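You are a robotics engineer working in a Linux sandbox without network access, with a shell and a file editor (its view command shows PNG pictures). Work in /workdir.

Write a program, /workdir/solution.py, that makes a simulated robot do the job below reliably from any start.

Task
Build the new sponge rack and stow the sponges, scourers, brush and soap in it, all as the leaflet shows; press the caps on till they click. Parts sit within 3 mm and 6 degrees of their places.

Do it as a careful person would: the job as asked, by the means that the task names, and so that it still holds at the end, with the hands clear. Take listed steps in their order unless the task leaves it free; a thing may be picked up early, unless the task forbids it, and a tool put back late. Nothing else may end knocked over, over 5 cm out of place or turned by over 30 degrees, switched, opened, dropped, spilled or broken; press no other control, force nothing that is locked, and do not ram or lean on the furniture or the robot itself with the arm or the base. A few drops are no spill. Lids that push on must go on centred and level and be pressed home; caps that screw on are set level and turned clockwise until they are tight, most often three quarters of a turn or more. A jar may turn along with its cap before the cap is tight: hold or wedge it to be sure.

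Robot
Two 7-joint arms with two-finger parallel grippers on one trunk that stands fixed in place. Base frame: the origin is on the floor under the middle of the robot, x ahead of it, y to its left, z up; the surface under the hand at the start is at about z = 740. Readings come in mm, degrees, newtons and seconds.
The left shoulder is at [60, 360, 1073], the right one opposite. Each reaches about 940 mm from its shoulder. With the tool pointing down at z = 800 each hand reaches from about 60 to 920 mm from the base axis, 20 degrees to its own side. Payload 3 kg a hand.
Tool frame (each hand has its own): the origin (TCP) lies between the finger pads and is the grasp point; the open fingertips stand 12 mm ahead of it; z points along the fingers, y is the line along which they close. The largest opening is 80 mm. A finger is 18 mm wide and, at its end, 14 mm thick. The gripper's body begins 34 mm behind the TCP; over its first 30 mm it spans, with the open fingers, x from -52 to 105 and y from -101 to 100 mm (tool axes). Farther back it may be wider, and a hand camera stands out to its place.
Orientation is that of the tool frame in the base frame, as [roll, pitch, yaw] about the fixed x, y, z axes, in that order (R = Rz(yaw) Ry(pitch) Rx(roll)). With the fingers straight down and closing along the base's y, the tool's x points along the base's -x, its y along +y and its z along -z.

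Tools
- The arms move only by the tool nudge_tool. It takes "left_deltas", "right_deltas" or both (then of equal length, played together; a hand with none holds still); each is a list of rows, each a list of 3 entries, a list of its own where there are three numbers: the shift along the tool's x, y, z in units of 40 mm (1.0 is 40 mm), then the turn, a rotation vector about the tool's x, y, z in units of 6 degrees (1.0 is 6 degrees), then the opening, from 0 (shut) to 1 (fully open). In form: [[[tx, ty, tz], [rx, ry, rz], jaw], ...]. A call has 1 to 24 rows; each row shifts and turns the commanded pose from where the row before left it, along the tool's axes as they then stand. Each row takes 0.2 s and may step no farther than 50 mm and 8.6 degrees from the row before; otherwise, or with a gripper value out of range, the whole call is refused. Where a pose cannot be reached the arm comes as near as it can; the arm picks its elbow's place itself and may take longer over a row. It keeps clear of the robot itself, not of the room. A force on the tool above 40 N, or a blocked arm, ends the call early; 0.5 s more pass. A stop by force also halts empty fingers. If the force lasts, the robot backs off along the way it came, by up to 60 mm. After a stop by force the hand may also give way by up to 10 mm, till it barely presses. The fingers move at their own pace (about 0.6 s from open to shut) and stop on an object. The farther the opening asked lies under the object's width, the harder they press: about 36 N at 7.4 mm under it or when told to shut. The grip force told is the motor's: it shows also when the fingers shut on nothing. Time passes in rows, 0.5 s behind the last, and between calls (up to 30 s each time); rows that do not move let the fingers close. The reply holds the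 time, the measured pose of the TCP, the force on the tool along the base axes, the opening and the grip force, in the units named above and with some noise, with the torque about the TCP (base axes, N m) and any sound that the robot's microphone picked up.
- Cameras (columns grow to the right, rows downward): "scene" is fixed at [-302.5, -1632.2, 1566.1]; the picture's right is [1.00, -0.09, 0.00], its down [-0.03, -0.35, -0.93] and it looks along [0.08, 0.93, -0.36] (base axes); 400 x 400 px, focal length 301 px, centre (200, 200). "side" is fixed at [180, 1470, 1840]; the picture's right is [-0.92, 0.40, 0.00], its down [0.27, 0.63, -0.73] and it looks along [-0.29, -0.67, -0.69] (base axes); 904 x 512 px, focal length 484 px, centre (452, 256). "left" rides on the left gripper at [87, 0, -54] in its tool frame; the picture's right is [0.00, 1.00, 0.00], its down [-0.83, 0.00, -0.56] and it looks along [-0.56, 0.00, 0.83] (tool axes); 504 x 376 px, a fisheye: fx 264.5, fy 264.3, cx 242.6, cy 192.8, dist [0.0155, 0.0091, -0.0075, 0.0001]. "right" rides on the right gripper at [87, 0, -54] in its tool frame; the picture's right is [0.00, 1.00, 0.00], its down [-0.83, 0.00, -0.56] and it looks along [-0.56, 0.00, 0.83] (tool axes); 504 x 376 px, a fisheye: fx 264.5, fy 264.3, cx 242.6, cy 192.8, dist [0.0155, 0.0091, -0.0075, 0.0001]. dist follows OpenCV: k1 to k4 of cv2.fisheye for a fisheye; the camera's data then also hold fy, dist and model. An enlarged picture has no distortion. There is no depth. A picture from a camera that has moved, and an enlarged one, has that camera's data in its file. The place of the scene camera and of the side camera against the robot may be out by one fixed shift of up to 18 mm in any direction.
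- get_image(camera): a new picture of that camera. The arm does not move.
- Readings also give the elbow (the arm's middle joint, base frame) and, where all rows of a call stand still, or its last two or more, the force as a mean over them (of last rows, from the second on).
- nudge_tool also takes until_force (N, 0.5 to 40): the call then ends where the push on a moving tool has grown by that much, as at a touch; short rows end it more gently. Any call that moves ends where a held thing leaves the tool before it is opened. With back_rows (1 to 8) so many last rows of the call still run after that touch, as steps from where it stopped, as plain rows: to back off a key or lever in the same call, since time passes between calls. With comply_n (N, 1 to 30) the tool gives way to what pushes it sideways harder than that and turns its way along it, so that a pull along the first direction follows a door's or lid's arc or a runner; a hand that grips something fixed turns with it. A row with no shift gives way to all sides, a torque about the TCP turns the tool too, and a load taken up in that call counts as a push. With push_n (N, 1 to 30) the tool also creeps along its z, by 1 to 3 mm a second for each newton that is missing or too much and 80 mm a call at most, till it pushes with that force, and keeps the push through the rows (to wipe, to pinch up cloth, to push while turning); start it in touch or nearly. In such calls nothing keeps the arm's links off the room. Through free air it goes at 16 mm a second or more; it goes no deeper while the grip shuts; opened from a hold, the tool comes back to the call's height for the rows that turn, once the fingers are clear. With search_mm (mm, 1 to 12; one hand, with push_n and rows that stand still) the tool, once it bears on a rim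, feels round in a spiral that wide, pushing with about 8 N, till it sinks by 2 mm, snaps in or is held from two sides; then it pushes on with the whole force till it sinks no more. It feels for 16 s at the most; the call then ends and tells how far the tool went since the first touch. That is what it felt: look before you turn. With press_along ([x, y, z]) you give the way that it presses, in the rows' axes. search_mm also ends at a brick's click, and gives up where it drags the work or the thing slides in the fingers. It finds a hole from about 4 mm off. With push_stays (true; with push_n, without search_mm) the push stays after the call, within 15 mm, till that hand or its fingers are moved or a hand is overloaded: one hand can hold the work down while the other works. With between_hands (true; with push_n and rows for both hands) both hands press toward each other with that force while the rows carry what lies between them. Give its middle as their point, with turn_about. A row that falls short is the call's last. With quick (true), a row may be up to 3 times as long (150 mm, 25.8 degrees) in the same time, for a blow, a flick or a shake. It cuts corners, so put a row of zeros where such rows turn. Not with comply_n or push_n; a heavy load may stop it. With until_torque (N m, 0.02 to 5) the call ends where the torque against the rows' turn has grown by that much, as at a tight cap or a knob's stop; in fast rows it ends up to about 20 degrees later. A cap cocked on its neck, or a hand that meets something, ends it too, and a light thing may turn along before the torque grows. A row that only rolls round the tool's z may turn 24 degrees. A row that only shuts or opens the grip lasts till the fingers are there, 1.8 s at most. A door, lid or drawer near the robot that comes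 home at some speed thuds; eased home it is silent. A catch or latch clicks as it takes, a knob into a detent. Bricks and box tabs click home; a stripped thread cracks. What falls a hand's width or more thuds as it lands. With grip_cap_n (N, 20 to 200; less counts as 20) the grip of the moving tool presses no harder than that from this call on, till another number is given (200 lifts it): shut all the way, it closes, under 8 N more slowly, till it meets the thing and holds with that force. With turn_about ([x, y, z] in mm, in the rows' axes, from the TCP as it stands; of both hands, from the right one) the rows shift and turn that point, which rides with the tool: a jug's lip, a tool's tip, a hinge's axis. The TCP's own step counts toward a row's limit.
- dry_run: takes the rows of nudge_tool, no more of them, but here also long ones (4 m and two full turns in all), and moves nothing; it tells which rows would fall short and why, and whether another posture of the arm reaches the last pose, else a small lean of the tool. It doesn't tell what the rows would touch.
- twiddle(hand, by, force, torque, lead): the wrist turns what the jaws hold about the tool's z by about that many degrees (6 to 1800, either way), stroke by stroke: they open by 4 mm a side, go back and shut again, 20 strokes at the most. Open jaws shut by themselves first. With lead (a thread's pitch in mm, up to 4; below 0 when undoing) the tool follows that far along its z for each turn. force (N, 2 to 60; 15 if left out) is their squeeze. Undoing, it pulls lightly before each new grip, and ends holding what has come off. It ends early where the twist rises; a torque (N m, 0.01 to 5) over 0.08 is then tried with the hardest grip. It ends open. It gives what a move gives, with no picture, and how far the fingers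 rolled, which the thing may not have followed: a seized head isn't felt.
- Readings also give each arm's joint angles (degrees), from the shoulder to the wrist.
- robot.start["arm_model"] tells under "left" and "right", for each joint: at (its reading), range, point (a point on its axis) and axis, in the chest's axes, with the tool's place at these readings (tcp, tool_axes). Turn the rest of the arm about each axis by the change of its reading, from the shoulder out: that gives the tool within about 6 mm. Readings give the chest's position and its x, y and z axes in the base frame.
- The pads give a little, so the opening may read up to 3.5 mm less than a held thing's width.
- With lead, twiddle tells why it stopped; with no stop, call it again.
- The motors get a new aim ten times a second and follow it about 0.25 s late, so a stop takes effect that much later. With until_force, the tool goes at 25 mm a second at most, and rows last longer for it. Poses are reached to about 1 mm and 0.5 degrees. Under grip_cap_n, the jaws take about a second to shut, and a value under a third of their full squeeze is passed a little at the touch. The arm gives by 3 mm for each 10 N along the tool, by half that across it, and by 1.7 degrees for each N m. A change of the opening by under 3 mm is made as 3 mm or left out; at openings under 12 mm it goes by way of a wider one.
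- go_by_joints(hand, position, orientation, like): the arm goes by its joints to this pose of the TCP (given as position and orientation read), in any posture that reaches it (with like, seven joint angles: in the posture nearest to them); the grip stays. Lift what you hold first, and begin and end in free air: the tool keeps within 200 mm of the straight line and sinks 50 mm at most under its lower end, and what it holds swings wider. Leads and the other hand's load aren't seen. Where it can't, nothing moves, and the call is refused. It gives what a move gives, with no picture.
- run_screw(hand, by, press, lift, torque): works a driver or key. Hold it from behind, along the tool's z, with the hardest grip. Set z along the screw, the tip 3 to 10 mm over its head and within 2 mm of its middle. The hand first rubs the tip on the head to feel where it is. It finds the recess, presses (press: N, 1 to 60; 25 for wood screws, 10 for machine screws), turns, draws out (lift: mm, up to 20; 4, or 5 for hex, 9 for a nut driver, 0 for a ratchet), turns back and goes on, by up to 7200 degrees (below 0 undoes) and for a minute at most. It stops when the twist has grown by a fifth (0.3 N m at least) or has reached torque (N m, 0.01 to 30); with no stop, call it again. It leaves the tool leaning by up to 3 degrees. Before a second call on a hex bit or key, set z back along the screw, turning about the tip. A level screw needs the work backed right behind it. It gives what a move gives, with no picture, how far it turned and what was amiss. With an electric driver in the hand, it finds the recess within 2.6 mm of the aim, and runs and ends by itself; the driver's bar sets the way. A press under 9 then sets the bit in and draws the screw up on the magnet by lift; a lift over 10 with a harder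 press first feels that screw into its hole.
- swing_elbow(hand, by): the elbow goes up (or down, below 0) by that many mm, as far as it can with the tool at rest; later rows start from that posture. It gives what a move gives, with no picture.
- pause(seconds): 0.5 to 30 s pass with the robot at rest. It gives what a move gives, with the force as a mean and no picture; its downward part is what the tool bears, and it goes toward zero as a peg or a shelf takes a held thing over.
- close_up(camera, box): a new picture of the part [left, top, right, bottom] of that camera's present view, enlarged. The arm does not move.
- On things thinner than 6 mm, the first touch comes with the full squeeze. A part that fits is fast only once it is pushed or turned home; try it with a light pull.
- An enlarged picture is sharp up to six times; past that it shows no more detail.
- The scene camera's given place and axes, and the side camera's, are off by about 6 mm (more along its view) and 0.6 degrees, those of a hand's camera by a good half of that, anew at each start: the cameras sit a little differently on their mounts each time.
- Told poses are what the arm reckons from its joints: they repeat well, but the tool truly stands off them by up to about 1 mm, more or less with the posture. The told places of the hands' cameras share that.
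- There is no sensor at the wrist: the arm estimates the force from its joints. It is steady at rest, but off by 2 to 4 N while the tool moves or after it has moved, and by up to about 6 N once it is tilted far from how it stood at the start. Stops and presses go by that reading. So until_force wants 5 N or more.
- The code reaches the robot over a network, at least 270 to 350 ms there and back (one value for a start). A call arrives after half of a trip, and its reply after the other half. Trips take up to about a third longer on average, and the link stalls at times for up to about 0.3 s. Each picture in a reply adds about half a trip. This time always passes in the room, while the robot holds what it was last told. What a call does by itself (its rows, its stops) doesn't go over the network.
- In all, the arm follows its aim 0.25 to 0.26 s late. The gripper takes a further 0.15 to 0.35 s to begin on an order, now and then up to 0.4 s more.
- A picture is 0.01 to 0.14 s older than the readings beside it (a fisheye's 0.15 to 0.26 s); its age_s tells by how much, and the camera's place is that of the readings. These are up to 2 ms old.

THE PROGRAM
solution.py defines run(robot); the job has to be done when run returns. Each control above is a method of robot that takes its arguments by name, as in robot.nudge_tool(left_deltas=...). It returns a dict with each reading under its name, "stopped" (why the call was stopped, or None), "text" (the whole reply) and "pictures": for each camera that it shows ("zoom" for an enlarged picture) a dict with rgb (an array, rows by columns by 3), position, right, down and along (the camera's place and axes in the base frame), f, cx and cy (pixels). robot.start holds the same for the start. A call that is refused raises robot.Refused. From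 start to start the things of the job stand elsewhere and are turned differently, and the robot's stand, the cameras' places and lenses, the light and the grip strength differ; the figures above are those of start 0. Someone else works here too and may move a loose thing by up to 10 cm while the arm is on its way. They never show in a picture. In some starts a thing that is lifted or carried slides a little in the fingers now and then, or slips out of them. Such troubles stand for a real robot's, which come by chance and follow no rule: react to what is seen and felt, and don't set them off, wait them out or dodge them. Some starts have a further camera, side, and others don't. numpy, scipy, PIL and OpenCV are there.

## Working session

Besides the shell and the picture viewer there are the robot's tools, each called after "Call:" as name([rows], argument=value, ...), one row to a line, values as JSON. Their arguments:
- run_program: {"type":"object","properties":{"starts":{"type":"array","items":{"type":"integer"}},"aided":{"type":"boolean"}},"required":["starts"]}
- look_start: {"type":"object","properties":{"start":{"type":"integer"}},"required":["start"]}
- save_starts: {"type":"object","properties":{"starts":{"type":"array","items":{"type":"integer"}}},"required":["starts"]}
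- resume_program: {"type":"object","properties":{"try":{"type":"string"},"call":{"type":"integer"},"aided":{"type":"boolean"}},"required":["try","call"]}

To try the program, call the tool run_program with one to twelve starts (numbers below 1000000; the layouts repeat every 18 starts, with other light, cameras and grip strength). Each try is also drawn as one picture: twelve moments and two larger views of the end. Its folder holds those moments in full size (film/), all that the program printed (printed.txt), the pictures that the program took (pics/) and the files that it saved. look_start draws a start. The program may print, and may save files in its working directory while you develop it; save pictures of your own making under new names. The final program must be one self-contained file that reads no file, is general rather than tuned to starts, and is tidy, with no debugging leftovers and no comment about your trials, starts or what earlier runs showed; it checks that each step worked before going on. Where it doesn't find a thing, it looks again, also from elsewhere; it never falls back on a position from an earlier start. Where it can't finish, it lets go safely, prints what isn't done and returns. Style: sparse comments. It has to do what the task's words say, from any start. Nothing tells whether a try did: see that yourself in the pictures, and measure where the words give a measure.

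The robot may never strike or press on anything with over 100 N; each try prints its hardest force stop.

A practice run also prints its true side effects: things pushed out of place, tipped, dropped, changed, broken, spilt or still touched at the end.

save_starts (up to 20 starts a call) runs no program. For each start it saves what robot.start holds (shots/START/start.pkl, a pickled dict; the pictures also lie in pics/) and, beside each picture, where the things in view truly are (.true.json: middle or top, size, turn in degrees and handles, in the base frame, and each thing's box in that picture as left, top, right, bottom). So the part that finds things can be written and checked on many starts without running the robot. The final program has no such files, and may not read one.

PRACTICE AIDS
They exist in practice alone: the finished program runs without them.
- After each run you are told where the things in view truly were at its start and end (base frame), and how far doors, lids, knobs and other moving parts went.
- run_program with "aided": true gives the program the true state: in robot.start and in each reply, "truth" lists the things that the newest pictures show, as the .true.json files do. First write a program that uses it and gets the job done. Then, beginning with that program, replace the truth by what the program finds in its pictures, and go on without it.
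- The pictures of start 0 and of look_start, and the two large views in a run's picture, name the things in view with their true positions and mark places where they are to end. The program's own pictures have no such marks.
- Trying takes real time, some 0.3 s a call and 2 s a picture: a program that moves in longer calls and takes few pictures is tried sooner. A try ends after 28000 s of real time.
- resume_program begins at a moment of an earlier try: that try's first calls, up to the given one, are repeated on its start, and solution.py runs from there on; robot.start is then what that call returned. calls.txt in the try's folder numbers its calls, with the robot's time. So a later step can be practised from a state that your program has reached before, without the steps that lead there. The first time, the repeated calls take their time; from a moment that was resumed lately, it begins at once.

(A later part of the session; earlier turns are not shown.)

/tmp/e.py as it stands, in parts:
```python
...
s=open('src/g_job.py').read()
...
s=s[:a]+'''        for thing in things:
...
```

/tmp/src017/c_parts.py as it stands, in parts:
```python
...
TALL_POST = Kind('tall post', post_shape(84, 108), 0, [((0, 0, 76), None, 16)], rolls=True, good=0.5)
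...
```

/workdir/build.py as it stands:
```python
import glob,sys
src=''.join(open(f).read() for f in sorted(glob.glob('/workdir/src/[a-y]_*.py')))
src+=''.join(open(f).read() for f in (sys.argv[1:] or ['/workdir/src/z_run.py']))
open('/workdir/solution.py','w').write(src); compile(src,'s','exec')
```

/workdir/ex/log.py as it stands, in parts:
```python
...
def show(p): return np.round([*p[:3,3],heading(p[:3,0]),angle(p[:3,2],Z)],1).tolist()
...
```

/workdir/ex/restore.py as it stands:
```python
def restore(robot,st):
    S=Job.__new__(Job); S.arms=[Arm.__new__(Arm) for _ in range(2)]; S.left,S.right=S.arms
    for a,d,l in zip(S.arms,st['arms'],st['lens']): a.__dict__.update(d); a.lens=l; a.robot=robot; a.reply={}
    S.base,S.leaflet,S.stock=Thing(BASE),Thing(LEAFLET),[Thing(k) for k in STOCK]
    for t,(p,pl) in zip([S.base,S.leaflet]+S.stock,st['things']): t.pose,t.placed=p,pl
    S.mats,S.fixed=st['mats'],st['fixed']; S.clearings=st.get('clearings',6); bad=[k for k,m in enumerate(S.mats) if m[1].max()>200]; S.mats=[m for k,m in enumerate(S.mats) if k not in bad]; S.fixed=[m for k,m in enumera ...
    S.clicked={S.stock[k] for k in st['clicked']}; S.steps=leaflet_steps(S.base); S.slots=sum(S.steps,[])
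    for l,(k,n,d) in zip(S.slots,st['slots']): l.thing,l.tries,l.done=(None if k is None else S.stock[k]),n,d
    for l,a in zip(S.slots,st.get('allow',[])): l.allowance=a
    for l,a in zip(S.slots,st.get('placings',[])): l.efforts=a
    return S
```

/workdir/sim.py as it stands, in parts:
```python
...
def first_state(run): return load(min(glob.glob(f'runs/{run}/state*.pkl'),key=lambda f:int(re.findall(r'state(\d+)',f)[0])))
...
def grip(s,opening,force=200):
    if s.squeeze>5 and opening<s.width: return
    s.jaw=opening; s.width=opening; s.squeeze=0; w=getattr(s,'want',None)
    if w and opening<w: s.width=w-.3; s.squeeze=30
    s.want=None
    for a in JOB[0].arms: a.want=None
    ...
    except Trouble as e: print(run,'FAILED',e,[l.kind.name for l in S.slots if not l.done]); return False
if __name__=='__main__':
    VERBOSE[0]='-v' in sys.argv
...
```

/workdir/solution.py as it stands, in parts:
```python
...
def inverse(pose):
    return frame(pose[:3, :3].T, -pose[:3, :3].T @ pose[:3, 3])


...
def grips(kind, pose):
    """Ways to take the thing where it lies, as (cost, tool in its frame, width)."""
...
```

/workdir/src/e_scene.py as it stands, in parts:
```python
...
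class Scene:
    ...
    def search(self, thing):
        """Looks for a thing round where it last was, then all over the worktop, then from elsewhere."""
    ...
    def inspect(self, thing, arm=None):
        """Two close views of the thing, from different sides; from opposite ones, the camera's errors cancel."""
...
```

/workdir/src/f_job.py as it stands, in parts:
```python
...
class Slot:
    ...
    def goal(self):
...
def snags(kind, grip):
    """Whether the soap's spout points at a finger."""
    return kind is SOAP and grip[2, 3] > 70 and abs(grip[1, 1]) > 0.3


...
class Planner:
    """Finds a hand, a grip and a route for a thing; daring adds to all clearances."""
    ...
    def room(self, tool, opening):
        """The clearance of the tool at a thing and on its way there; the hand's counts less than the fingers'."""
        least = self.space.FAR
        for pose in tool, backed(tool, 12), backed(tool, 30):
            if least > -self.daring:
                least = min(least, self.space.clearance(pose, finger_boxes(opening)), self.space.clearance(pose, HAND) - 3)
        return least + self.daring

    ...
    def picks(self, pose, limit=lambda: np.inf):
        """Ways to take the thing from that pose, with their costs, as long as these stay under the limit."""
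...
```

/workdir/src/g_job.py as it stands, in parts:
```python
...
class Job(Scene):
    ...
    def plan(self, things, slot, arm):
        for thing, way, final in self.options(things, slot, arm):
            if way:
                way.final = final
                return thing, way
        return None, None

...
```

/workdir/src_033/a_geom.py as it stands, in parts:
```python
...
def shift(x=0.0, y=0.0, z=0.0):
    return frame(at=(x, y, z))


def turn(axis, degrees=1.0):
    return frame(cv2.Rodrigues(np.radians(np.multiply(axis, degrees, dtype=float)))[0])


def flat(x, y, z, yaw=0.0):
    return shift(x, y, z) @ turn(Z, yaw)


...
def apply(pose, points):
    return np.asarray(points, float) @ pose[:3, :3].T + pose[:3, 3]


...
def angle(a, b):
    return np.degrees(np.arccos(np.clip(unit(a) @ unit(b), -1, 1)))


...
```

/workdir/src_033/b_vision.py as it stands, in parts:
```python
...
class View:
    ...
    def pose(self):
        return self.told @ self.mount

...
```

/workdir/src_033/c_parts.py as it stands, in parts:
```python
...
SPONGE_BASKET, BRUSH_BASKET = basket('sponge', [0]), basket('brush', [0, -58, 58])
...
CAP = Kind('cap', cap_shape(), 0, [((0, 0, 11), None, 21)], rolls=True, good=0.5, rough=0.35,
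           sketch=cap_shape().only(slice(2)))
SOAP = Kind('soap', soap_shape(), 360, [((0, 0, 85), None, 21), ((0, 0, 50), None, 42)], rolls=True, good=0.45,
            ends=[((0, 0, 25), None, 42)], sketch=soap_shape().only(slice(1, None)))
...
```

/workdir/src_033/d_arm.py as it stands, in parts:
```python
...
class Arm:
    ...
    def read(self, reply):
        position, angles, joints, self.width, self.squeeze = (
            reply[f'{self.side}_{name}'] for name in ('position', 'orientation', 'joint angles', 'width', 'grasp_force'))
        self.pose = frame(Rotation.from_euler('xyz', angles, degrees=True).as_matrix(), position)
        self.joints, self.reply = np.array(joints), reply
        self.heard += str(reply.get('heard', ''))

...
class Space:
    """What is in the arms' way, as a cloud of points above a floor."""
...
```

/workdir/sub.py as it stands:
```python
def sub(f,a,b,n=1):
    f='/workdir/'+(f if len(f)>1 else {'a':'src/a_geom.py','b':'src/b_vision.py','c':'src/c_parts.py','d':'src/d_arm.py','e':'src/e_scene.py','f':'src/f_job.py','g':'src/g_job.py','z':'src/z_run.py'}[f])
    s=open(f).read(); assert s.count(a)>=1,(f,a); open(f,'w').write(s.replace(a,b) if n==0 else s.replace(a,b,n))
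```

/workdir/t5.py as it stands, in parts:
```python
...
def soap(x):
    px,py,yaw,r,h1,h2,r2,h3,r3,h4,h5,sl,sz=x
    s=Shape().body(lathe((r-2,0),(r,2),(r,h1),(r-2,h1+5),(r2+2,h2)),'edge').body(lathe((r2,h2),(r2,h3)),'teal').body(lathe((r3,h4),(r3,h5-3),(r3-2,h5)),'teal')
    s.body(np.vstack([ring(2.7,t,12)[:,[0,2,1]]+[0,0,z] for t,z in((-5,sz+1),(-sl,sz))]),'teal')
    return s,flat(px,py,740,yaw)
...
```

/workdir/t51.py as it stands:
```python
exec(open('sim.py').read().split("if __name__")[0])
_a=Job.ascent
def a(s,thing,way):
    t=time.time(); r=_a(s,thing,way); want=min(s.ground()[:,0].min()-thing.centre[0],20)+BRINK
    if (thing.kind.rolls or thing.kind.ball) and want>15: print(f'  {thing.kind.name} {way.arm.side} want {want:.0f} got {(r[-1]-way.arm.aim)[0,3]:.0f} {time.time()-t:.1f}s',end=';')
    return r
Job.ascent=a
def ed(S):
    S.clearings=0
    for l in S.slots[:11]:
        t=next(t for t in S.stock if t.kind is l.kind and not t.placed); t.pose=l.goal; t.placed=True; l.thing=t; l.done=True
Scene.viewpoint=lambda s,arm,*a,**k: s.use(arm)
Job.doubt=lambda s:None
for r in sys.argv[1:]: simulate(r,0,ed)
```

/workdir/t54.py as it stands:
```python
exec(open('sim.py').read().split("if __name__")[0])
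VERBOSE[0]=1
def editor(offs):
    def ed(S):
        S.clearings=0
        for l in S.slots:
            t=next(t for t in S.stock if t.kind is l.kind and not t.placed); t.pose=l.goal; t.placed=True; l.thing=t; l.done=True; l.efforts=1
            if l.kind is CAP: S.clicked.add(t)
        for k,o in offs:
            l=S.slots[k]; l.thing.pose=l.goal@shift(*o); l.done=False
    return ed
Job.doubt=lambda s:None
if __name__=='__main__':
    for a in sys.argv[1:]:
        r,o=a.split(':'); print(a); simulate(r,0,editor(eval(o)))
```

```bash
cd /workdir; cat > p.py <<'E'
from sub import sub
sub('f',"""(-25, -15, 15, 25), (7, 10, 13)):
            found.append((60 + 4 * back,""","""(-25, -15, 15, 25), (7, 9.5)):
            found.append((12 * back,""")
E
python p.py; python build.py; cat > t55.py <<'E'
exec(open('sim.py').read().split("if __name__")[0])
def ed(S):
    S.clearings=0
    for l in S.slots[:-1]:
        t=next(t for t in S.stock if t.kind is l.kind and not t.placed); t.pose=l.goal; t.placed=True; l.thing=t; l.done=True
for r in sys.argv[1:]:
    S=JOB[0]=restore(None,first_state(r)); ed(S); slot=S.slots[-1]; soap=next(t for t in S.stock if t.kind is SOAP); out=[]; t0=time.time()
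    for k in range(3):
        thing,w=S.plan([soap],slot,S.right)
        if not w: out.append('NONE'); break
        out.append('%s%s z%.0f sl%.0f/%.0f%s%s'%(w.arm.side[0],'' if thing is soap else '?',w.grip[2,3],angle((thing.pose@w.grip)[:3,2],-Z),angle((w.goal@w.grip)[:3,2],-Z),' SNAG' if snags(SOAP,w.grip) else '','' if w.final else ' DETOUR'))
        if soap.placed: break
        soap.pose=w.goal@shift(2,1)@turn(Z,3); soap.placed=w.final
    print(r,' | '.join(out),'%.0fs'%(time.time()-t0),flush=True)
E
export OMP_NUM_THREADS=1 OPENBLAS_NUM_THREADS=1; (timeout 100 python -u t55.py 028_start57 028_start65 028_start64 028_start62 028_start61 028_start59 028_start56 028_start54 027_start60 > /tmp/a.txt 2>&1 &  timeout 100 python -u t55.py 027_start58 027_start55 027_start52 027_start35 027_start33 027_start32 026_start66 026_start31 026_start27 > /tmp/b.txt 2>&1; wait); cat /tmp/a.txt /tmp/b.txt
```

```text
028_start57 l z88 sl0/0 | l z88 sl0/0 1s
028_start65 l z88 sl30/30 | l z88 sl0/0 1s
028_start64 r z88 sl15/15 | l z88 sl0/0 0s
028_start62 r z88 sl15/15 | l z88 sl0/0 1s
028_start61 r z88 sl30/30 | r z88 sl0/0 1s
028_start59 r z88 sl0/0 | r z88 sl0/0 0s
028_start56 r z88 sl0/0 | r z88 sl0/0 0s
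028_start54 r z88 sl0/0 | r z88 sl0/0 1s
027_start60 r z88 sl15/15 | r z88 sl0/0 1s
027_start58 r z88 sl0/0 | r z88 sl0/0 0s
027_start55 r z88 sl0/0 | r z88 sl0/0 0s
027_start52 r z52 sl45/45 DETOUR | r z88 sl0/0 | r z88 sl0/0 6s
027_start35 r z88 sl0/0 | r z88 sl0/0 0s
027_start33 r z88 sl15/15 | l z88 sl0/0 1s
027_start32 r z88 sl15/15 | l z88 sl0/0 3s
026_start66 l z88 sl0/0 | l z88 sl0/0 1s
026_start31 r z88 sl15/15 | l z88 sl0/0 1s
026_start27 r z88 sl15/15 | l z88 sl0/0 1s
```

```bash
cd /workdir; cat > t56.py <<'E'
exec(open('t54.py').read().split("if __name__=='__main__':\n    for a")[0])
S=restore(None,first_state('027_start52')); print([show(t.pose) for t in S.stock if t.kind is SOAP])
for kind,n in (SOAP,17),(CAP,13),(TALL_POST,10),(BRUSH_BASKET,11):
    S=JOB[0]=restore(None,first_state('026_start31')); S.clearings=0
    for l in S.slots[:n]:
        t=next(t for t in S.stock if t.kind is l.kind and not t.placed); t.pose=l.goal; t.placed=True; l.thing=t; l.done=True
    true=t.pose; real=Space([apply(true,kind.cloud)]); tries=[]
    def find(thing,views,region,anywhere):
        tries.append(anywhere)
        for pose in [flat(*true[:2,3]+[-45,15],745,-90), flat(*true[:2,3],745,-90)] if len(tries)==1 else [true]:
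            thing.pose=pose
            for arm in S.arms:
                zs=[]; _l=Arm.look; Arm.look=lambda s,*a,**k:(zs.append((round(s.pose[2,3]),round(real.room(s.pose,80)))),_l(s))[1]
                S.inspect(thing,arm); Arm.look=_l; print(zs,end=' ')
        if len(tries)==2: return [1]
        thing.pose=None
    S.find=find; S.search(t); print(kind.name,tries,len(t.haunts))
E
timeout 100 python -u t56.py
```

```text
[[632.8, -295.3, 760.4, 90.4, 90.0]]
[(996, 25), (964, 25)] [(996, 25), (964, 25)] [(927, 25), (1034, 25)] [(1034, 25), (1022, 25)] [(1065, 25), (1084, 25)] [(1084, 25), (1084, 25)] soap [True, False] 0
[(974, 25), (902, 25)] [(902, 25), (902, 19)] [(930, 25), (902, 25)] [(902, 25), (902, 25)] [(1005, 25), (1005, 25)] [(1005, 25), (1025, 25)] cap [True, False] 0
[(960, 25), (960, 25)] [(960, 25), (960, 25)] [(960, 25), (960, 25)] [(941, 25), (960, 25)] [(996, 25), (1015, 25)] [(996, 25), (1015, 25)] tall post [True, False] 0
[(1003, 25), (1019, 25)] [(1019, 25), (1003, 25)] [(979, 25), (979, 25)] [(979, 25), (979, 25)] [(1126, 25), (1126, 25)] [(1126, 25), (1126, 25)] brush basket [True, False] 0
```

```bash
cd /workdir; cat > p.py <<'E'
from sub import sub
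sub('f',"""            yield cost + 0.4 * slant + 60 * abs(tool[2, 1]) + 80 * snags(kind, grip), inverse(pose) @ tool, width""",
"""            cost += 0.4 * slant + 60 * abs(tool[2, 1]) + 80 * (snags(kind, grip) and not lying)
            yield cost, inverse(pose) @ tool, width""")
E
python p.py; python build.py; export OMP_NUM_THREADS=1 OPENBLAS_NUM_THREADS=1; (timeout 60 python -u t55.py 027_start52 026_start31 > /tmp/a.txt 2>&1; timeout 40 python -u t51.py 028_start57 >> /tmp/a.txt 2>&1 ) & timeout 70 python -u t54.py '028_start57:[(14,(2,13))]' '028_start57:[(16,(3,1))]' > /tmp/b.txt 2>&1; wait; cat /tmp/a.txt /tmp/b.txt; diff solution_033.py solution.py
```

```text
027_start52 r z86 sl30/60 SNAG DETOUR | r z88 sl0/0 | r z88 sl0/0 5s
026_start31 r z88 sl15/15 | l z88 sl0/0 1s
  cap left want 38 got 38 0.1s;  brush left want 98 got 98 0.1s;028_start57 ok {'look': 54, 'call': 85, 'unw': 0} 13s
028_start57:[(14,(2,13))]
   scourer left DETOUR slant 15->15 open +8 room -0.6/8.9 part +14 grip [1.0, -3.0, 29.0]
981a982
>     haunts: list = field(default_factory=list)      # while it is lost, the room that it may take up in the rack
1016,1017c1017,1025
<     def space(self, *but, floor=TABLE - GRAZE):
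<         return Space([apply(t.pose, t.kind.cloud) for t in self.known(*but)] + self.fixed, floor)
---
>     def clouds(self, *but):
>         return [apply(t.pose, t.kind.cloud) for t in self.known(*but)] + self.fixed
> 
>     def space(self, *but):
>         return Space(self.clouds(*but), TABLE - GRAZE)
> 
>     def airspace(self):
>         """An empty hand stays above all loose and lost things, wherever they may be by now."""
>         return Space(sum((t.haunts for t in self.stock), self.clouds()), TALLEST)
1020,1021c1028
<         """An empty hand stays above all loose things, wherever they may be by now."""
<         space = space or self.space(floor=TALLEST)
---
>         space = space or self.airspace()
1032c1039
<         route = self.space(floor=TALLEST).route(arm, arm.aim, None, arm.aloft(arm.aim), arm.width)
---
>         route = self.airspace().route(arm, arm.aim, None, arm.aloft(arm.aim), arm.width)
1061c1068
<         space, others = self.space(floor=TALLEST), self.space(*but).points
---
>         space, others = self.airspace(), self.space(*but).points
1252c1259,1261
<         last = None if thing.pose is None else thing.centre
---
>         last, placed = None if thing.pose is None else thing.centre, thing.placed
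>         if placed:
>             thing.haunts.append(apply(thing.pose, thing.kind.cloud))
1253a1263
>         thing.haunts += [apply(raised(t.pose, thing.kind.high[2] - 25), t.kind.cloud) for t in self.stock if t.placed and t.kind.airy]
1261c1271
<             close = self.find(thing, views, region) or self.find(thing, views, region, anywhere=True)
---
>             close = self.find(thing, views, region, anywhere=placed) or self.find(thing, views, region, anywhere=not placed)
1262a1273
>                 thing.haunts = []
1352c1363,1365
<         return (thing.pose is not None and self.measure(thing, arm)) or self.search(thing)
---
>         """Gives close views of the thing. Before one in the rack counts as lost, the other hand has a look."""
>         return ((thing.pose is not None and self.measure(thing, arm))
>                 or (thing.placed and self.measure(thing, self.other(self.active))) or self.search(thing))
1368c1381
< LEEWAYS = 1.9, 1.9, 2.0, 2.1, 2.4, 3.0, 7.5     # how far off a thing may sit, by the efforts to set it right
---
> LEEWAYS = 1.9, 1.9, 2.0, 2.1, 2.4, 3.0, 3.0, 7.5, 7.5, 28    # how far off a thing may sit, by the efforts to set it right
1393c1406
<         return LEEWAYS[min(self.efforts, 6)] * (0.68 if self.kind in (YELLOW, RED) else 1)
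---
>         return LEEWAYS[min(self.efforts, len(LEEWAYS) - 1)] * (0.68 if self.kind in (YELLOW, RED) else 1)
1458a1472,1476
> def snags(kind, grip):
>     """Whether the soap's spout points at a finger."""
>     return kind is SOAP and grip[2, 3] > 70 and abs(grip[1, 1]) > 0.3
> 
> 
1473a1492,1494
>     if kind.ball:    # with the hand rolled, one finger reaches it over a basket's wall
>         for yaw, roll, back in itertools.product(range(0, 360, 15), (-25, -15, 15, 25), (7, 9.5)):
>             found.append((12 * back, tool_down(kind.middle, yaw) @ turn(X, roll), back, 44))
1480c1501,1502
<             yield cost + 0.4 * slant + 60 * abs(tool[2, 1]), inverse(pose) @ tool, width
---
>             cost += 0.4 * slant + 60 * abs(tool[2, 1]) + 80 * (snags(kind, grip) and not lying)
>             yield cost, inverse(pose) @ tool, width
1566c1588,1589
<         parting = next((way.width + spare for spare in (6, 14, 30) if self.passes(goals[0], way.grip, way.width + 0.8 * spare)), None)
---
>         spares = (30,) if snags(self.kind, way.grip) else (6, 14, 30)
>         parting = next((way.width + spare for spare in spares if self.passes(goals[0], way.grip, way.width + 0.8 * spare)), None)
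1922,1924c1945,1947
<         slack = max(leeway / 3, 1.5 if slot.kind is CAP else 0.92 if slot.guided else 0.85)
<         return (norm(aside) < max(leeway, 4 * slot.guided) and high < (5 if slot.kind.soft else 3.8) * slack
<                 and turned < (2 * leeway if slot.kind is SOAP else 6 * slack))
---
>         slack = np.clip(leeway / 3, 1.5 if slot.kind is CAP else 0.92 if slot.guided else 0.85, 2.5)
>         return (norm(aside) < (np.clip(leeway, 4, 7.5) if slot.guided else leeway)
>                 and high < (5 if slot.kind.soft else 3.8) * slack and turned < (2 * leeway if slot.kind is SOAP else 6 * slack))
1943c1966
<         if slot.thing and slot.thing.placed:
---
>         if slot.thing and slot.thing.pose is not None and (slot.thing.placed or self.sits(slot, LEEWAYS[-1])):
1944a1968
>             slot.thing.placed = bool(slot.thing.placed or self.sits(slot, LEEWAYS[-1]))
1946d1969
<                 slot.thing.placed = True
```

```bash
cd /workdir; sed -i 's/(-25, -15, 15, 25), (7, 9.5))/(-22, -15, 15, 22), (7, 9.5))/' src/f_job.py; python build.py; cat > t57.py <<'E'
exec(open('t54.py').read().split("if __name__=='__main__':\n    for a")[0])
for off in 5,8,13,-13,17,-21:
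    S=JOB[0]=restore(None,first_state('028_start57')); editor([(14,(2,off))])(S); t=S.slots[14].thing; t0=time.time()
    print(off,[next(((round(c),w.grip[:3,3].round().tolist(),round(angle(w.grip[:3,2],-Z))) for c,w in Planner(S,t,S.left,daring=d).picks(t.pose)),None) for d in (0,2)],round(time.time()-t0),flush=True)
E
timeout 40 python t57.py
```

```text
5 [None, (28, [0.0, 0.0, 23.0], 0)] 10
8 [(167, [1.0, -3.0, 29.0], 15), (29, [0.0, 0.0, 23.0], 0)] 9
```

```bash
cd /workdir; cat > p.py <<'E'
from sub import sub
sub('f',"def grips(kind, pose):","def grips(kind, pose, daring):")
sub('f',"    if kind.ball:    # with","    if kind.ball and daring:    # with")
sub('f',"itertools.product(grips(self.kind, pose), self","itertools.product(grips(self.kind, pose, self.daring > 0), self")
E
python p.py; python build.py; grep -n "grips(" solution.py; sed -i 's/for d in (0,2)/for d in (2,)/' t57.py; export OMP_NUM_THREADS=1 OPENBLAS_NUM_THREADS=1; timeout 40 python t57.py > /tmp/a.txt & timeout 60 python -u sim.py 028_start57; wait; cat /tmp/a.txt; tail -8 solution.py
```

```text
1477:def grips(kind, pose, daring):
1558:        for (cost, grip, width), arm in itertools.product(grips(self.kind, pose, self.daring > 0), self.scene.arms):
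5 [(28, [0.0, 0.0, 23.0], 0)] 0
8 [(29, [0.0, 0.0, 23.0], 0)] 0
13 [(143, [0.0, -3.0, 27.0], 15)] 8
-13 [(143, [-0.0, 3.0, 27.0], 15)] 8
17 [(142, [1.0, -4.0, 26.0], 22)] 9
-21 [(142, [-0.0, 4.0, 26.0], 22)] 8
def run(robot):
    job = Job(robot)
    for stage in job.finish, job.leave:
        try:
            stage()
        except Exception as reason:
            print(f'Cannot go on: {reason}')
    job.report()
```

Call:
run_program(starts=[124,125,126,127,128,129,130,131])

```text
start 124: the program ran to its end; ended at 2493 s after 1042 calls; force stops 0; side effects: none; picture: runs/035_start124/film.png
truly, at the start (base frame, mm): rack base middle [519.0, 92.0, 753.0], turned -89.0 degrees; drip pan middle [332.0, 100.0, 758.0], turned -90.0 degrees; sponge basket middle [444.0, 349.0, 765.0], turned 5.0 degrees; brush basket middle [429.0, 504.0, 765.0], turned 0.0 degrees; short post middle [406.0, 145.0, 786.0], turned -90.0 degrees; tall post middle [406.0, 205.0, 804.0], turned -90.0 degrees; short post middle [406.0, 55.0, 786.0], turned -90.0 degrees; tall post middle [406.0, -5.0, 804.0], turned -90.0 degrees; yellow dish sponge middle [359.0, -180.0, 764.0], turned -176.0 degrees; green dish sponge middle [492.0, -361.0, 761.0], turned -123.0 degrees; red dish sponge middle [400.0, -270.0, 762.0], turned -88.0 degrees; blue dish sponge middle [480.0, -193.0, 761.0], turned 98.0 degrees; soap dispenser middle [684.0, -294.0, 760.0], turned 90.0 degrees; pot brush middle [277.0, -275.0, 773.0], turned 12.0 degrees; wire scourer middle [577.0, -125.0, 767.0], turned -90.0 degrees; wire scourer middle [646.0, -215.0, 757.0], turned -73.0 degrees
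truly, at the end (base frame, mm): rack base middle [519.0, 92.0, 753.0], turned -89.0 degrees; drip pan middle [518.0, 92.0, 755.0], turned -89.0 degrees; sponge basket middle [520.0, 92.0, 786.0], turned 91.0 degrees; brush basket middle [520.0, 92.0, 884.0], turned -89.0 degrees; short post middle [517.0, 226.0, 783.0], turned -77.0 degrees; tall post middle [517.0, 226.0, 855.0], turned -88.0 degrees; short post middle [522.0, -42.0, 783.0], turned -92.0 degrees; tall post middle [522.0, -42.0, 855.0], turned -89.0 degrees; yellow dish sponge middle [519.0, 151.0, 788.0], turned 91.0 degrees; green dish sponge middle [519.0, 150.0, 816.0], turned -89.0 degrees; red dish sponge middle [521.0, 34.0, 786.0], turned -89.0 degrees; blue dish sponge middle [521.0, 34.0, 809.0], turned 91.0 degrees; soap dispenser middle [519.0, 178.0, 923.0], turned -90.0 degrees; pot brush middle [520.0, 121.0, 900.0], turned -8.0 degrees; wire scourer middle [521.0, 62.0, 889.0], turned -89.0 degrees; wire scourer middle [521.0, 4.0, 889.0], turned -12.0 degrees
The rack is built and filled.

start 125: the program ran to its end; ended at 2545 s after 1096 calls; force stops 0; side effects: none; picture: runs/035_start125/film.png
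truly, at the start (base frame, mm): rack base middle [527.0, 107.0, 753.0], turned -92.0 degrees; drip pan middle [315.0, 101.0, 758.0], turned -90.0 degrees; sponge basket middle [433.0, 373.0, 765.0], turned 3.0 degrees; brush basket middle [449.0, 531.0, 765.0], turned -164.0 degrees; short post middle [389.0, 146.0, 786.0], turned -90.0 degrees; tall post middle [389.0, 206.0, 804.0], turned -90.0 degrees; short post middle [389.0, 56.0, 786.0], turned -90.0 degrees; tall post middle [389.0, -4.0, 804.0], turned -90.0 degrees; yellow dish sponge middle [402.0, -144.0, 764.0], turned -86.0 degrees; green dish sponge middle [498.0, -302.0, 764.0], turned -63.0 degrees; red dish sponge middle [404.0, -264.0, 762.0], turned -87.0 degrees; blue dish sponge middle [492.0, -143.0, 761.0], turned -92.0 degrees; soap dispenser middle [581.0, -292.0, 801.0], turned -89.0 degrees; pot brush middle [312.0, -272.0, 778.0], turned -79.0 degrees; wire scourer middle [583.0, -87.0, 767.0], turned 99.0 degrees; wire scourer middle [605.0, -197.0, 767.0], turned -80.0 degrees
truly, at the end (base frame, mm): rack base middle [527.0, 107.0, 753.0], turned -92.0 degrees; drip pan middle [527.0, 106.0, 755.0], turned -92.0 degrees; sponge basket middle [527.0, 107.0, 786.0], turned 88.0 degrees; brush basket middle [526.0, 107.0, 884.0], turned -92.0 degrees; short post middle [530.0, 241.0, 783.0], turned -93.0 degrees; tall post middle [531.0, 241.0, 855.0], turned -90.0 degrees; short post middle [523.0, -27.0, 783.0], turned -89.0 degrees; tall post middle [523.0, -27.0, 855.0], turned -92.0 degrees; yellow dish sponge middle [529.0, 165.0, 788.0], turned -91.0 degrees; green dish sponge middle [528.0, 165.0, 816.0], turned -91.0 degrees; red dish sponge middle [525.0, 49.0, 786.0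], turned -92.0 degrees; blue dish sponge middle [525.0, 49.0, 809.0], turned -91.0 degrees; soap dispenser middle [530.0, 193.0, 923.0], turned -90.0 degrees; pot brush middle [528.0, 136.0, 900.0], turned -79.0 degrees; wire scourer middle [525.0, 79.0, 889.0], turned 103.0 degrees; wire scourer middle [524.0, 21.0, 889.0], turned -32.0 degrees
The rack is built and filled.

start 126: the program ran to its end; ended at 2532 s after 1052 calls; force stops 0; side effects: none; picture: runs/035_start126/film.png
truly, at the start (base frame, mm): rack base middle [569.0, 144.0, 753.0], turned -86.0 degrees; drip pan middle [357.0, 83.0, 758.0], turned 89.0 degrees; sponge basket middle [481.0, 395.0, 765.0], turned -3.0 degrees; brush basket middle [458.0, 589.0, 764.0], turned -164.0 degrees; short post middle [456.0, 195.0, 786.0], turned -90.0 degrees; tall post middle [456.0, 255.0, 804.0], turned -90.0 degrees; short post middle [456.0, 105.0, 786.0], turned -90.0 degrees; tall post middle [456.0, 45.0, 804.0], turned -90.0 degrees; yellow dish sponge middle [450.0, -100.0, 764.0], turned -87.0 degrees; green dish sponge middle [540.0, -220.0, 764.0], turned -92.0 degrees; red dish sponge middle [450.0, -220.0, 762.0], turned -88.0 degrees; blue dish sponge middle [540.0, -100.0, 761.0], turned -93.0 degrees; soap dispenser middle [688.0, -190.0, 791.0], turned 93.0 degrees; pot brush middle [326.0, -251.0, 773.0], turned 157.0 degrees; wire scourer middle [622.0, -66.0, 767.0], turned -147.0 degrees; wire scourer middle [715.0, -111.0, 757.0], turned -147.0 degrees
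truly, at the end (base frame, mm): rack base middle [569.0, 144.0, 753.0], turned -86.0 degrees; drip pan middle [570.0, 143.0, 755.0], turned -86.0 degrees; sponge basket middle [569.0, 144.0, 786.0], turned -86.0 degrees; brush basket middle [569.0, 143.0, 884.0], turned -86.0 degrees; short post middle [560.0, 277.0, 783.0], turned -84.0 degrees; tall post middle [560.0, 277.0, 855.0], turned -84.0 degrees; short post middle [578.0, 10.0, 783.0], turned -84.0 degrees; tall post middle [578.0, 10.0, 855.0], turned -86.0 degrees; yellow dish sponge middle [565.0, 201.0, 788.0], turned -86.0 degrees; green dish sponge middle [566.0, 200.0, 816.0], turned -86.0 degrees; red dish sponge middle [574.0, 86.0, 786.0], turned -86.0 degrees; blue dish sponge middle [573.0, 87.0, 809.0], turned -86.0 degrees; soap dispenser middle [564.0, 229.0, 923.0], turned -88.0 degrees; pot brush middle [567.0, 172.0, 900.0], turned 129.0 degrees; wire scourer middle [571.0, 114.0, 889.0], turned -129.0 degrees; wire scourer middle [575.0, 56.0, 889.0], turned -102.0 degrees
the left arm stands badly for carrying the drip pan; trying again
The rack is built and filled.

start 127: the program ran to its end; ended at 2528 s after 1080 calls; force stops 1, the hardest at 40 N; side effects: none; picture: runs/035_start127/film.png
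truly, at the start (base frame, mm): rack base middle [525.0, 100.0, 753.0], turned -90.0 degrees; drip pan middle [331.0, 98.0, 758.0], turned -90.0 degrees; sponge basket middle [446.0, 370.0, 765.0], turned 7.0 degrees; brush basket middle [423.0, 541.0, 765.0], turned 169.0 degrees; short post middle [405.0, 143.0, 786.0], turned -90.0 degrees; tall post middle [406.0, 203.0, 804.0], turned -90.0 degrees; short post middle [405.0, 53.0, 786.0], turned -90.0 degrees; tall post middle [405.0, -7.0, 804.0], turned -90.0 degrees; yellow dish sponge middle [400.0, -150.0, 764.0], turned -87.0 degrees; green dish sponge middle [490.0, -270.0, 764.0], turned -92.0 degrees; red dish sponge middle [410.0, -316.0, 762.0], turned -101.0 degrees; blue dish sponge middle [490.0, -150.0, 761.0], turned -93.0 degrees; soap dispenser middle [639.0, -189.0, 791.0], turned 172.0 degrees; pot brush middle [276.0, -269.0, 773.0], turned -90.0 degrees; wire scourer middle [607.0, -122.0, 767.0], turned -176.0 degrees; wire scourer middle [674.0, -278.0, 757.0], turned -97.0 degrees
truly, at the end (base frame, mm): rack base middle [525.0, 100.0, 753.0], turned -90.0 degrees; drip pan middle [526.0, 99.0, 755.0], turned -90.0 degrees; sponge basket middle [525.0, 100.0, 786.0], turned 90.0 degrees; brush basket middle [525.0, 100.0, 884.0], turned 90.0 degrees; short post middle [525.0, 234.0, 783.0], turned -88.0 degrees; tall post middle [525.0, 234.0, 855.0], turned -88.0 degrees; short post middle [525.0, -34.0, 783.0], turned -91.0 degrees; tall post middle [525.0, -34.0, 855.0], turned -92.0 degrees; yellow dish sponge middle [526.0, 158.0, 788.0], turned -90.0 degrees; green dish sponge middle [526.0, 157.0, 816.0], turned -90.0 degrees; red dish sponge middle [525.0, 42.0, 786.0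], turned -90.0 degrees; blue dish sponge middle [525.0, 42.0, 809.0], turned -90.0 degrees; soap dispenser middle [524.0, 187.0, 923.0], turned -90.0 degrees; pot brush middle [527.0, 129.0, 900.0], turned -109.0 degrees; wire scourer middle [525.0, 69.0, 889.0], turned -175.0 degrees; wire scourer middle [525.0, 12.0, 889.0], turned -90.0 degrees
The rack is built and filled.

start 128: the program ran to its end; ended at 3930 s after 1766 calls; force stops 0; side effects: none; picture: runs/035_start128/film.png
truly, at the start (base frame, mm): rack base middle [576.0, 143.0, 753.0], turned -92.0 degrees; drip pan middle [382.0, 150.0, 758.0], turned -90.0 degrees; sponge basket middle [479.0, 429.0, 765.0], turned 167.0 degrees; brush basket middle [507.0, 592.0, 764.0], turned 2.0 degrees; short post middle [456.0, 195.0, 786.0], turned -90.0 degrees; tall post middle [456.0, 255.0, 804.0], turned -90.0 degrees; short post middle [456.0, 105.0, 786.0], turned -90.0 degrees; tall post middle [456.0, 45.0, 804.0], turned -90.0 degrees; yellow dish sponge middle [450.0, -100.0, 764.0], turned -87.0 degrees; green dish sponge middle [518.0, -205.0, 764.0], turned 33.0 degrees; red dish sponge middle [347.0, -153.0, 762.0], turned -172.0 degrees; blue dish sponge middle [540.0, -100.0, 761.0], turned -93.0 degrees; soap dispenser middle [705.0, -202.0, 791.0], turned -19.0 degrees; pot brush middle [323.0, -266.0, 773.0], turned 117.0 degrees; wire scourer middle [636.0, -84.0, 767.0], turned 89.0 degrees; wire scourer middle [625.0, -234.0, 767.0], turned 125.0 degrees
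truly, at the end (base frame, mm): rack base middle [576.0, 143.0, 753.0], turned -92.0 degrees; drip pan middle [577.0, 142.0, 755.0], turned -92.0 degrees; sponge basket middle [577.0, 143.0, 786.0], turned 88.0 degrees; brush basket middle [576.0, 143.0, 884.0], turned 88.0 degrees; short post middle [582.0, 277.0, 783.0], turned -90.0 degrees; tall post middle [582.0, 277.0, 855.0], turned -94.0 degrees; short post middle [571.0, 9.0, 783.0], turned -90.0 degrees; tall post middle [571.0, 9.0, 855.0], turned -91.0 degrees; yellow dish sponge middle [579.0, 202.0, 788.0], turned -93.0 degrees; green dish sponge middle [578.0, 203.0, 816.0], turned 88.0 degrees; red dish sponge middle [574.0, 84.0, 786.0], turned 87.0 degrees; blue dish sponge middle [574.0, 85.0, 809.0], turned -92.0 degrees; soap dispenser middle [581.0, 230.0, 923.0], turned -93.0 degrees; pot brush middle [577.0, 171.0, 900.0], turned 53.0 degrees; wire scourer middle [576.0, 114.0, 889.0], turned 103.0 degrees; wire scourer middle [572.0, 54.0, 889.0], turned 178.0 degrees
the left arm stands badly for carrying the drip pan; trying again
the left arm was stopped: stopped in row 14 (left hand): the held thing left the tool; the commanded pose is now the measured one; trying again
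the left arm was stopped: stopped in row 3 (left hand): the held thing left the tool; the commanded pose is now the measured one; trying again
the left arm was stopped: stopped in row 5 (left hand): the held thing left the tool; the commanded pose is now the measured one; trying again
the yellow sponge does not go down into its place; trying again
the cap does not go down into its place; trying again
the right arm was stopped: stopped in row 11 (right hand): the held thing left the tool; the commanded pose is now the measured one; trying again
the right arm was stopped: stopped in row 11 (right hand): the held thing left the tool; the commanded pose is now the measured one; trying again
the fingers have no proper hold of the brush; trying again
The rack is built and filled.

start 129: the program ran to its end; ended at 2374 s after 1014 calls; force stops 0; side effects: none; picture: runs/035_start129/film.png
truly, at the start (base frame, mm): rack base middle [573.0, 261.0, 753.0], turned -92.0 degrees; drip pan middle [378.0, 254.0, 758.0], turned -89.0 degrees; sponge basket middle [532.0, 511.0, 765.0], turned -8.0 degrees; brush basket middle [530.0, 676.0, 765.0], turned 169.0 degrees; short post middle [451.0, 301.0, 786.0], turned -89.0 degrees; tall post middle [450.0, 361.0, 804.0], turned -89.0 degrees; short post middle [453.0, 211.0, 786.0], turned -89.0 degrees; tall post middle [454.0, 151.0, 804.0], turned -89.0 degrees; yellow dish sponge middle [452.0, 9.0, 764.0], turned -89.0 degrees; green dish sponge middle [537.0, -114.0, 764.0], turned -94.0 degrees; red dish sponge middle [448.0, -195.0, 759.0], turned -3.0 degrees; blue dish sponge middle [542.0, 6.0, 761.0], turned -95.0 degrees; soap dispenser middle [623.0, -148.0, 801.0], turned -92.0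 degrees; pot brush middle [325.0, -111.0, 773.0], turned 36.0 degrees; wire scourer middle [655.0, 17.0, 767.0], turned 98.0 degrees; wire scourer middle [613.0, -84.0, 767.0], turned 76.0 degrees
truly, at the end (base frame, mm): rack base middle [573.0, 261.0, 753.0], turned -92.0 degrees; drip pan middle [574.0, 261.0, 755.0], turned -92.0 degrees; sponge basket middle [573.0, 261.0, 786.0], turned -92.0 degrees; brush basket middle [573.0, 261.0, 884.0], turned 88.0 degrees; short post middle [578.0, 395.0, 783.0], turned -91.0 degrees; tall post middle [578.0, 395.0, 855.0], turned -90.0 degrees; short post middle [568.0, 127.0, 783.0], turned -92.0 degrees; tall post middle [568.0, 127.0, 855.0], turned -91.0 degrees; yellow dish sponge middle [575.0, 318.0, 788.0], turned -92.0 degrees; green dish sponge middle [575.0, 319.0, 816.0], turned -92.0 degrees; red dish sponge middle [570.0, 203.0, 786.0], turned -92.0 degrees; blue dish sponge middle [572.0, 203.0, 809.0], turned -92.0 degrees; soap dispenser middle [577.0, 348.0, 923.0], turned -90.0 degrees; pot brush middle [574.0, 289.0, 900.0], turned 33.0 degrees; wire scourer middle [573.0, 233.0, 889.0], turned 83.0 degrees; wire scourer middle [571.0, 174.0, 889.0], turned 32.0 degrees
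The rack is built and filled.

start 130: the program ran to its end; ended at 2730 s after 1144 calls; force stops 0; side effects: none; picture: runs/035_start130/film.png
truly, at the start (base frame, mm): rack base middle [573.0, 90.0, 753.0], turned -89.0 degrees; drip pan middle [352.0, 171.0, 758.0], turned -80.0 degrees; sponge basket middle [495.0, 354.0, 765.0], turned 3.0 degrees; brush basket middle [513.0, 541.0, 765.0], turned -1.0 degrees; short post middle [457.0, 154.0, 786.0], turned -87.0 degrees; tall post middle [454.0, 214.0, 804.0], turned -87.0 degrees; short post middle [462.0, 64.0, 786.0], turned -87.0 degrees; tall post middle [466.0, 4.0, 804.0], turned -87.0 degrees; yellow dish sponge middle [450.0, -150.0, 764.0], turned -87.0 degrees; green dish sponge middle [560.0, -307.0, 764.0], turned -27.0 degrees; red dish sponge middle [450.0, -270.0, 762.0], turned -88.0 degrees; blue dish sponge middle [669.0, -351.0, 759.0], turned -78.0 degrees; soap dispenser middle [618.0, -210.0, 801.0], turned 156.0 degrees; pot brush middle [368.0, -197.0, 778.0], turned 89.0 degrees; wire scourer middle [627.0, -125.0, 767.0], turned -90.0 degrees; wire scourer middle [718.0, -208.0, 757.0], turned -20.0 degrees
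truly, at the end (base frame, mm): rack base middle [573.0, 90.0, 753.0], turned -89.0 degrees; drip pan middle [574.0, 90.0, 755.0], turned 91.0 degrees; sponge basket middle [573.0, 91.0, 786.0], turned 91.0 degrees; brush basket middle [573.0, 91.0, 884.0], turned -89.0 degrees; short post middle [570.0, 224.0, 783.0], turned -83.0 degrees; tall post middle [570.0, 224.0, 855.0], turned -85.0 degrees; short post middle [575.0, -44.0, 783.0], turned -85.0 degrees; tall post middle [576.0, -44.0, 855.0], turned -85.0 degrees; yellow dish sponge middle [573.0, 147.0, 788.0], turned -88.0 degrees; green dish sponge middle [571.0, 148.0, 816.0], turned -89.0 degrees; red dish sponge middle [574.0, 32.0, 786.0], turned 91.0 degrees; blue dish sponge middle [573.0, 32.0, 809.0], turned -89.0 degrees; soap dispenser middle [570.0, 178.0, 923.0], turned -89.0 degrees; pot brush middle [572.0, 117.0, 900.0], turned 92.0 degrees; wire scourer middle [574.0, 60.0, 889.0], turned -119.0 degrees; wire scourer middle [574.0, 1.0, 889.0], turned 1.0 degrees
the red sponge is no longer where it was; trying again
The rack is built and filled.

start 131: the program ran to its end; ended at 2561 s after 1082 calls; force stops 0; side effects: none; picture: runs/035_start131/film.png
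truly, at the start (base frame, mm): rack base middle [558.0, 147.0, 753.0], turned -91.0 degrees; drip pan middle [382.0, 150.0, 758.0], turned -90.0 degrees; sponge basket middle [486.0, 400.0, 765.0], turned 3.0 degrees; brush basket middle [521.0, 589.0, 765.0], turned 38.0 degrees; short post middle [456.0, 195.0, 786.0], turned -90.0 degrees; tall post middle [456.0, 255.0, 804.0], turned -90.0 degrees; short post middle [456.0, 105.0, 786.0], turned -90.0 degrees; tall post middle [456.0, 45.0, 804.0], turned -90.0 degrees; yellow dish sponge middle [450.0, -100.0, 764.0], turned -87.0 degrees; green dish sponge middle [545.0, -253.0, 764.0], turned 102.0 degrees; red dish sponge middle [440.0, -312.0, 759.0], turned 83.0 degrees; blue dish sponge middle [544.0, -117.0, 761.0], turned -58.0 degrees; soap dispenser middle [627.0, -250.0, 801.0], turned -90.0 degrees; pot brush middle [440.0, -221.0, 778.0], turned 45.0 degrees; wire scourer middle [657.0, -57.0, 767.0], turned 97.0 degrees; wire scourer middle [720.0, -169.0, 757.0], turned 146.0 degrees
truly, at the end (base frame, mm): rack base middle [558.0, 147.0, 753.0], turned -91.0 degrees; drip pan middle [559.0, 148.0, 755.0], turned 89.0 degrees; sponge basket middle [558.0, 147.0, 786.0], turned 89.0 degrees; brush basket middle [559.0, 147.0, 884.0], turned 89.0 degrees; short post middle [561.0, 281.0, 783.0], turned -90.0 degrees; tall post middle [561.0, 281.0, 855.0], turned -92.0 degrees; short post middle [556.0, 13.0, 783.0], turned -87.0 degrees; tall post middle [556.0, 13.0, 855.0], turned -91.0 degrees; yellow dish sponge middle [560.0, 204.0, 788.0], turned -90.0 degrees; green dish sponge middle [559.0, 205.0, 816.0], turned 89.0 degrees; red dish sponge middle [558.0, 87.0, 786.0], turned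 89.0 degrees; blue dish sponge middle [558.0, 88.0, 809.0], turned -91.0 degrees; soap dispenser middle [561.0, 235.0, 923.0], turned -91.0 degrees; pot brush middle [559.0, 176.0, 900.0], turned 43.0 degrees; wire scourer middle [560.0, 119.0, 889.0], turned 170.0 degrees; wire scourer middle [558.0, 60.0, 889.0], turned 150.0 degrees
The rack is built and filled.
```

```bash
cd /workdir && ls && wc -l solution.py && md5sum solution.py && ls -d */035_* 2>/dev/null | head -20
```

```text
M0L.npy
base_x.py
build.py
dev.py
err.py
ex
fin.py
gd.py
ge.py
ge2.py
ge3.py
j.sh
lg.sh
mc.py
mcv.py
mem.log
mf.py
mf2.py
mfv.py
mont.py
moves.py
p.py
p2.py
picks.py
pics
pv.py
rect.py
res.py
runs
sh.py
shares.py
shots
sim.py
sits.py
slides.py
solution.py
solution_031.py
solution_033.py
src
src_031
src_033
src_old
start0
sub.py
t1.py
t10.py
t11.py
t12.py
t13.py
t14.py
t15.py
t16.py
t17.py
t18.py
t2.py
t20.py
t21.py
t22.py
t23.py
t24.py
t25.py
t26.py
t27.py
t28.py
t29.py
t3.py
t30.py
t31.py
t32.py
t33.py
t34.py
t35.py
t36.py
t37.py
t38.py
t39.py
t4.py
t40.py
t41.py
t42.py
t43.py
t44.py
t45.py
t46.py
t47.py
t48.py
t49.py
t5.py
t50.py
t51.py
t52.py
t53.py
t54.py
t55.py
t56.py
t57.py
t6.py
t7.py
t8.py
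t9.py
tm.py
tr.py
v
2053 solution.py
fce16a9a03edee7df095f5866591fe2f  solution.py
runs/035_start124
runs/035_start125
runs/035_start126
runs/035_start127
runs/035_start128
runs/035_start129
runs/035_start130
runs/035_start131
```

```bash
cd /workdir && ls runs/035_start127 runs/035_start127/film && for s in 124 125 126 127 128 129 130 131; do echo "== $s"; cat runs/035_start$s/printed.txt; done; grep -n -i "stop" runs/035_start127/calls.txt | cut -c1-220 | head -30
```

```text
runs/035_start127:
calls.txt
film
film.png
pics
printed.txt
solution.py

runs/035_start127/film:
00_0s.png
01_47s.png
02_92s.png
03_225s.png
04_364s.png
05_590s.png
06_909s.png
07_1122s.png
08_1382s.png
09_1703s.png
10_2096s.png
11_2528s.png
== 124
The rack is built and filled.
== 125
The rack is built and filled.
== 126
the left arm stands badly for carrying the drip pan; trying again
The rack is built and filled.
== 127
The rack is built and filled.
== 128
the left arm stands badly for carrying the drip pan; trying again
the left arm was stopped: stopped in row 14 (left hand): the held thing left the tool; the commanded pose is now the measured one; trying again
the left arm was stopped: stopped in row 3 (left hand): the held thing left the tool; the commanded pose is now the measured one; trying again
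the left arm was stopped: stopped in row 5 (left hand): the held thing left the tool; the commanded pose is now the measured one; trying again
the yellow sponge does not go down into its place; trying again
the cap does not go down into its place; trying again
the right arm was stopped: stopped in row 11 (right hand): the held thing left the tool; the commanded pose is now the measured one; trying again
the right arm was stopped: stopped in row 11 (right hand): the held thing left the tool; the commanded pose is now the measured one; trying again
the fingers have no proper hold of the brush; trying again
The rack is built and filled.
== 129
The rack is built and filled.
== 130
the red sponge is no longer where it was; trying again
The rack is built and filled.
== 131
The rack is built and filled.
```

```bash
cd /workdir && cp solution.py /tmp/sol_check.py && python build.py && cmp solution.py /tmp/sol_check.py && echo same; grep -n -i -E "truth|open\(|\.pkl|imwrite|np\.save|start [0-9]|trial" solution.py | head
```

```text
same
```

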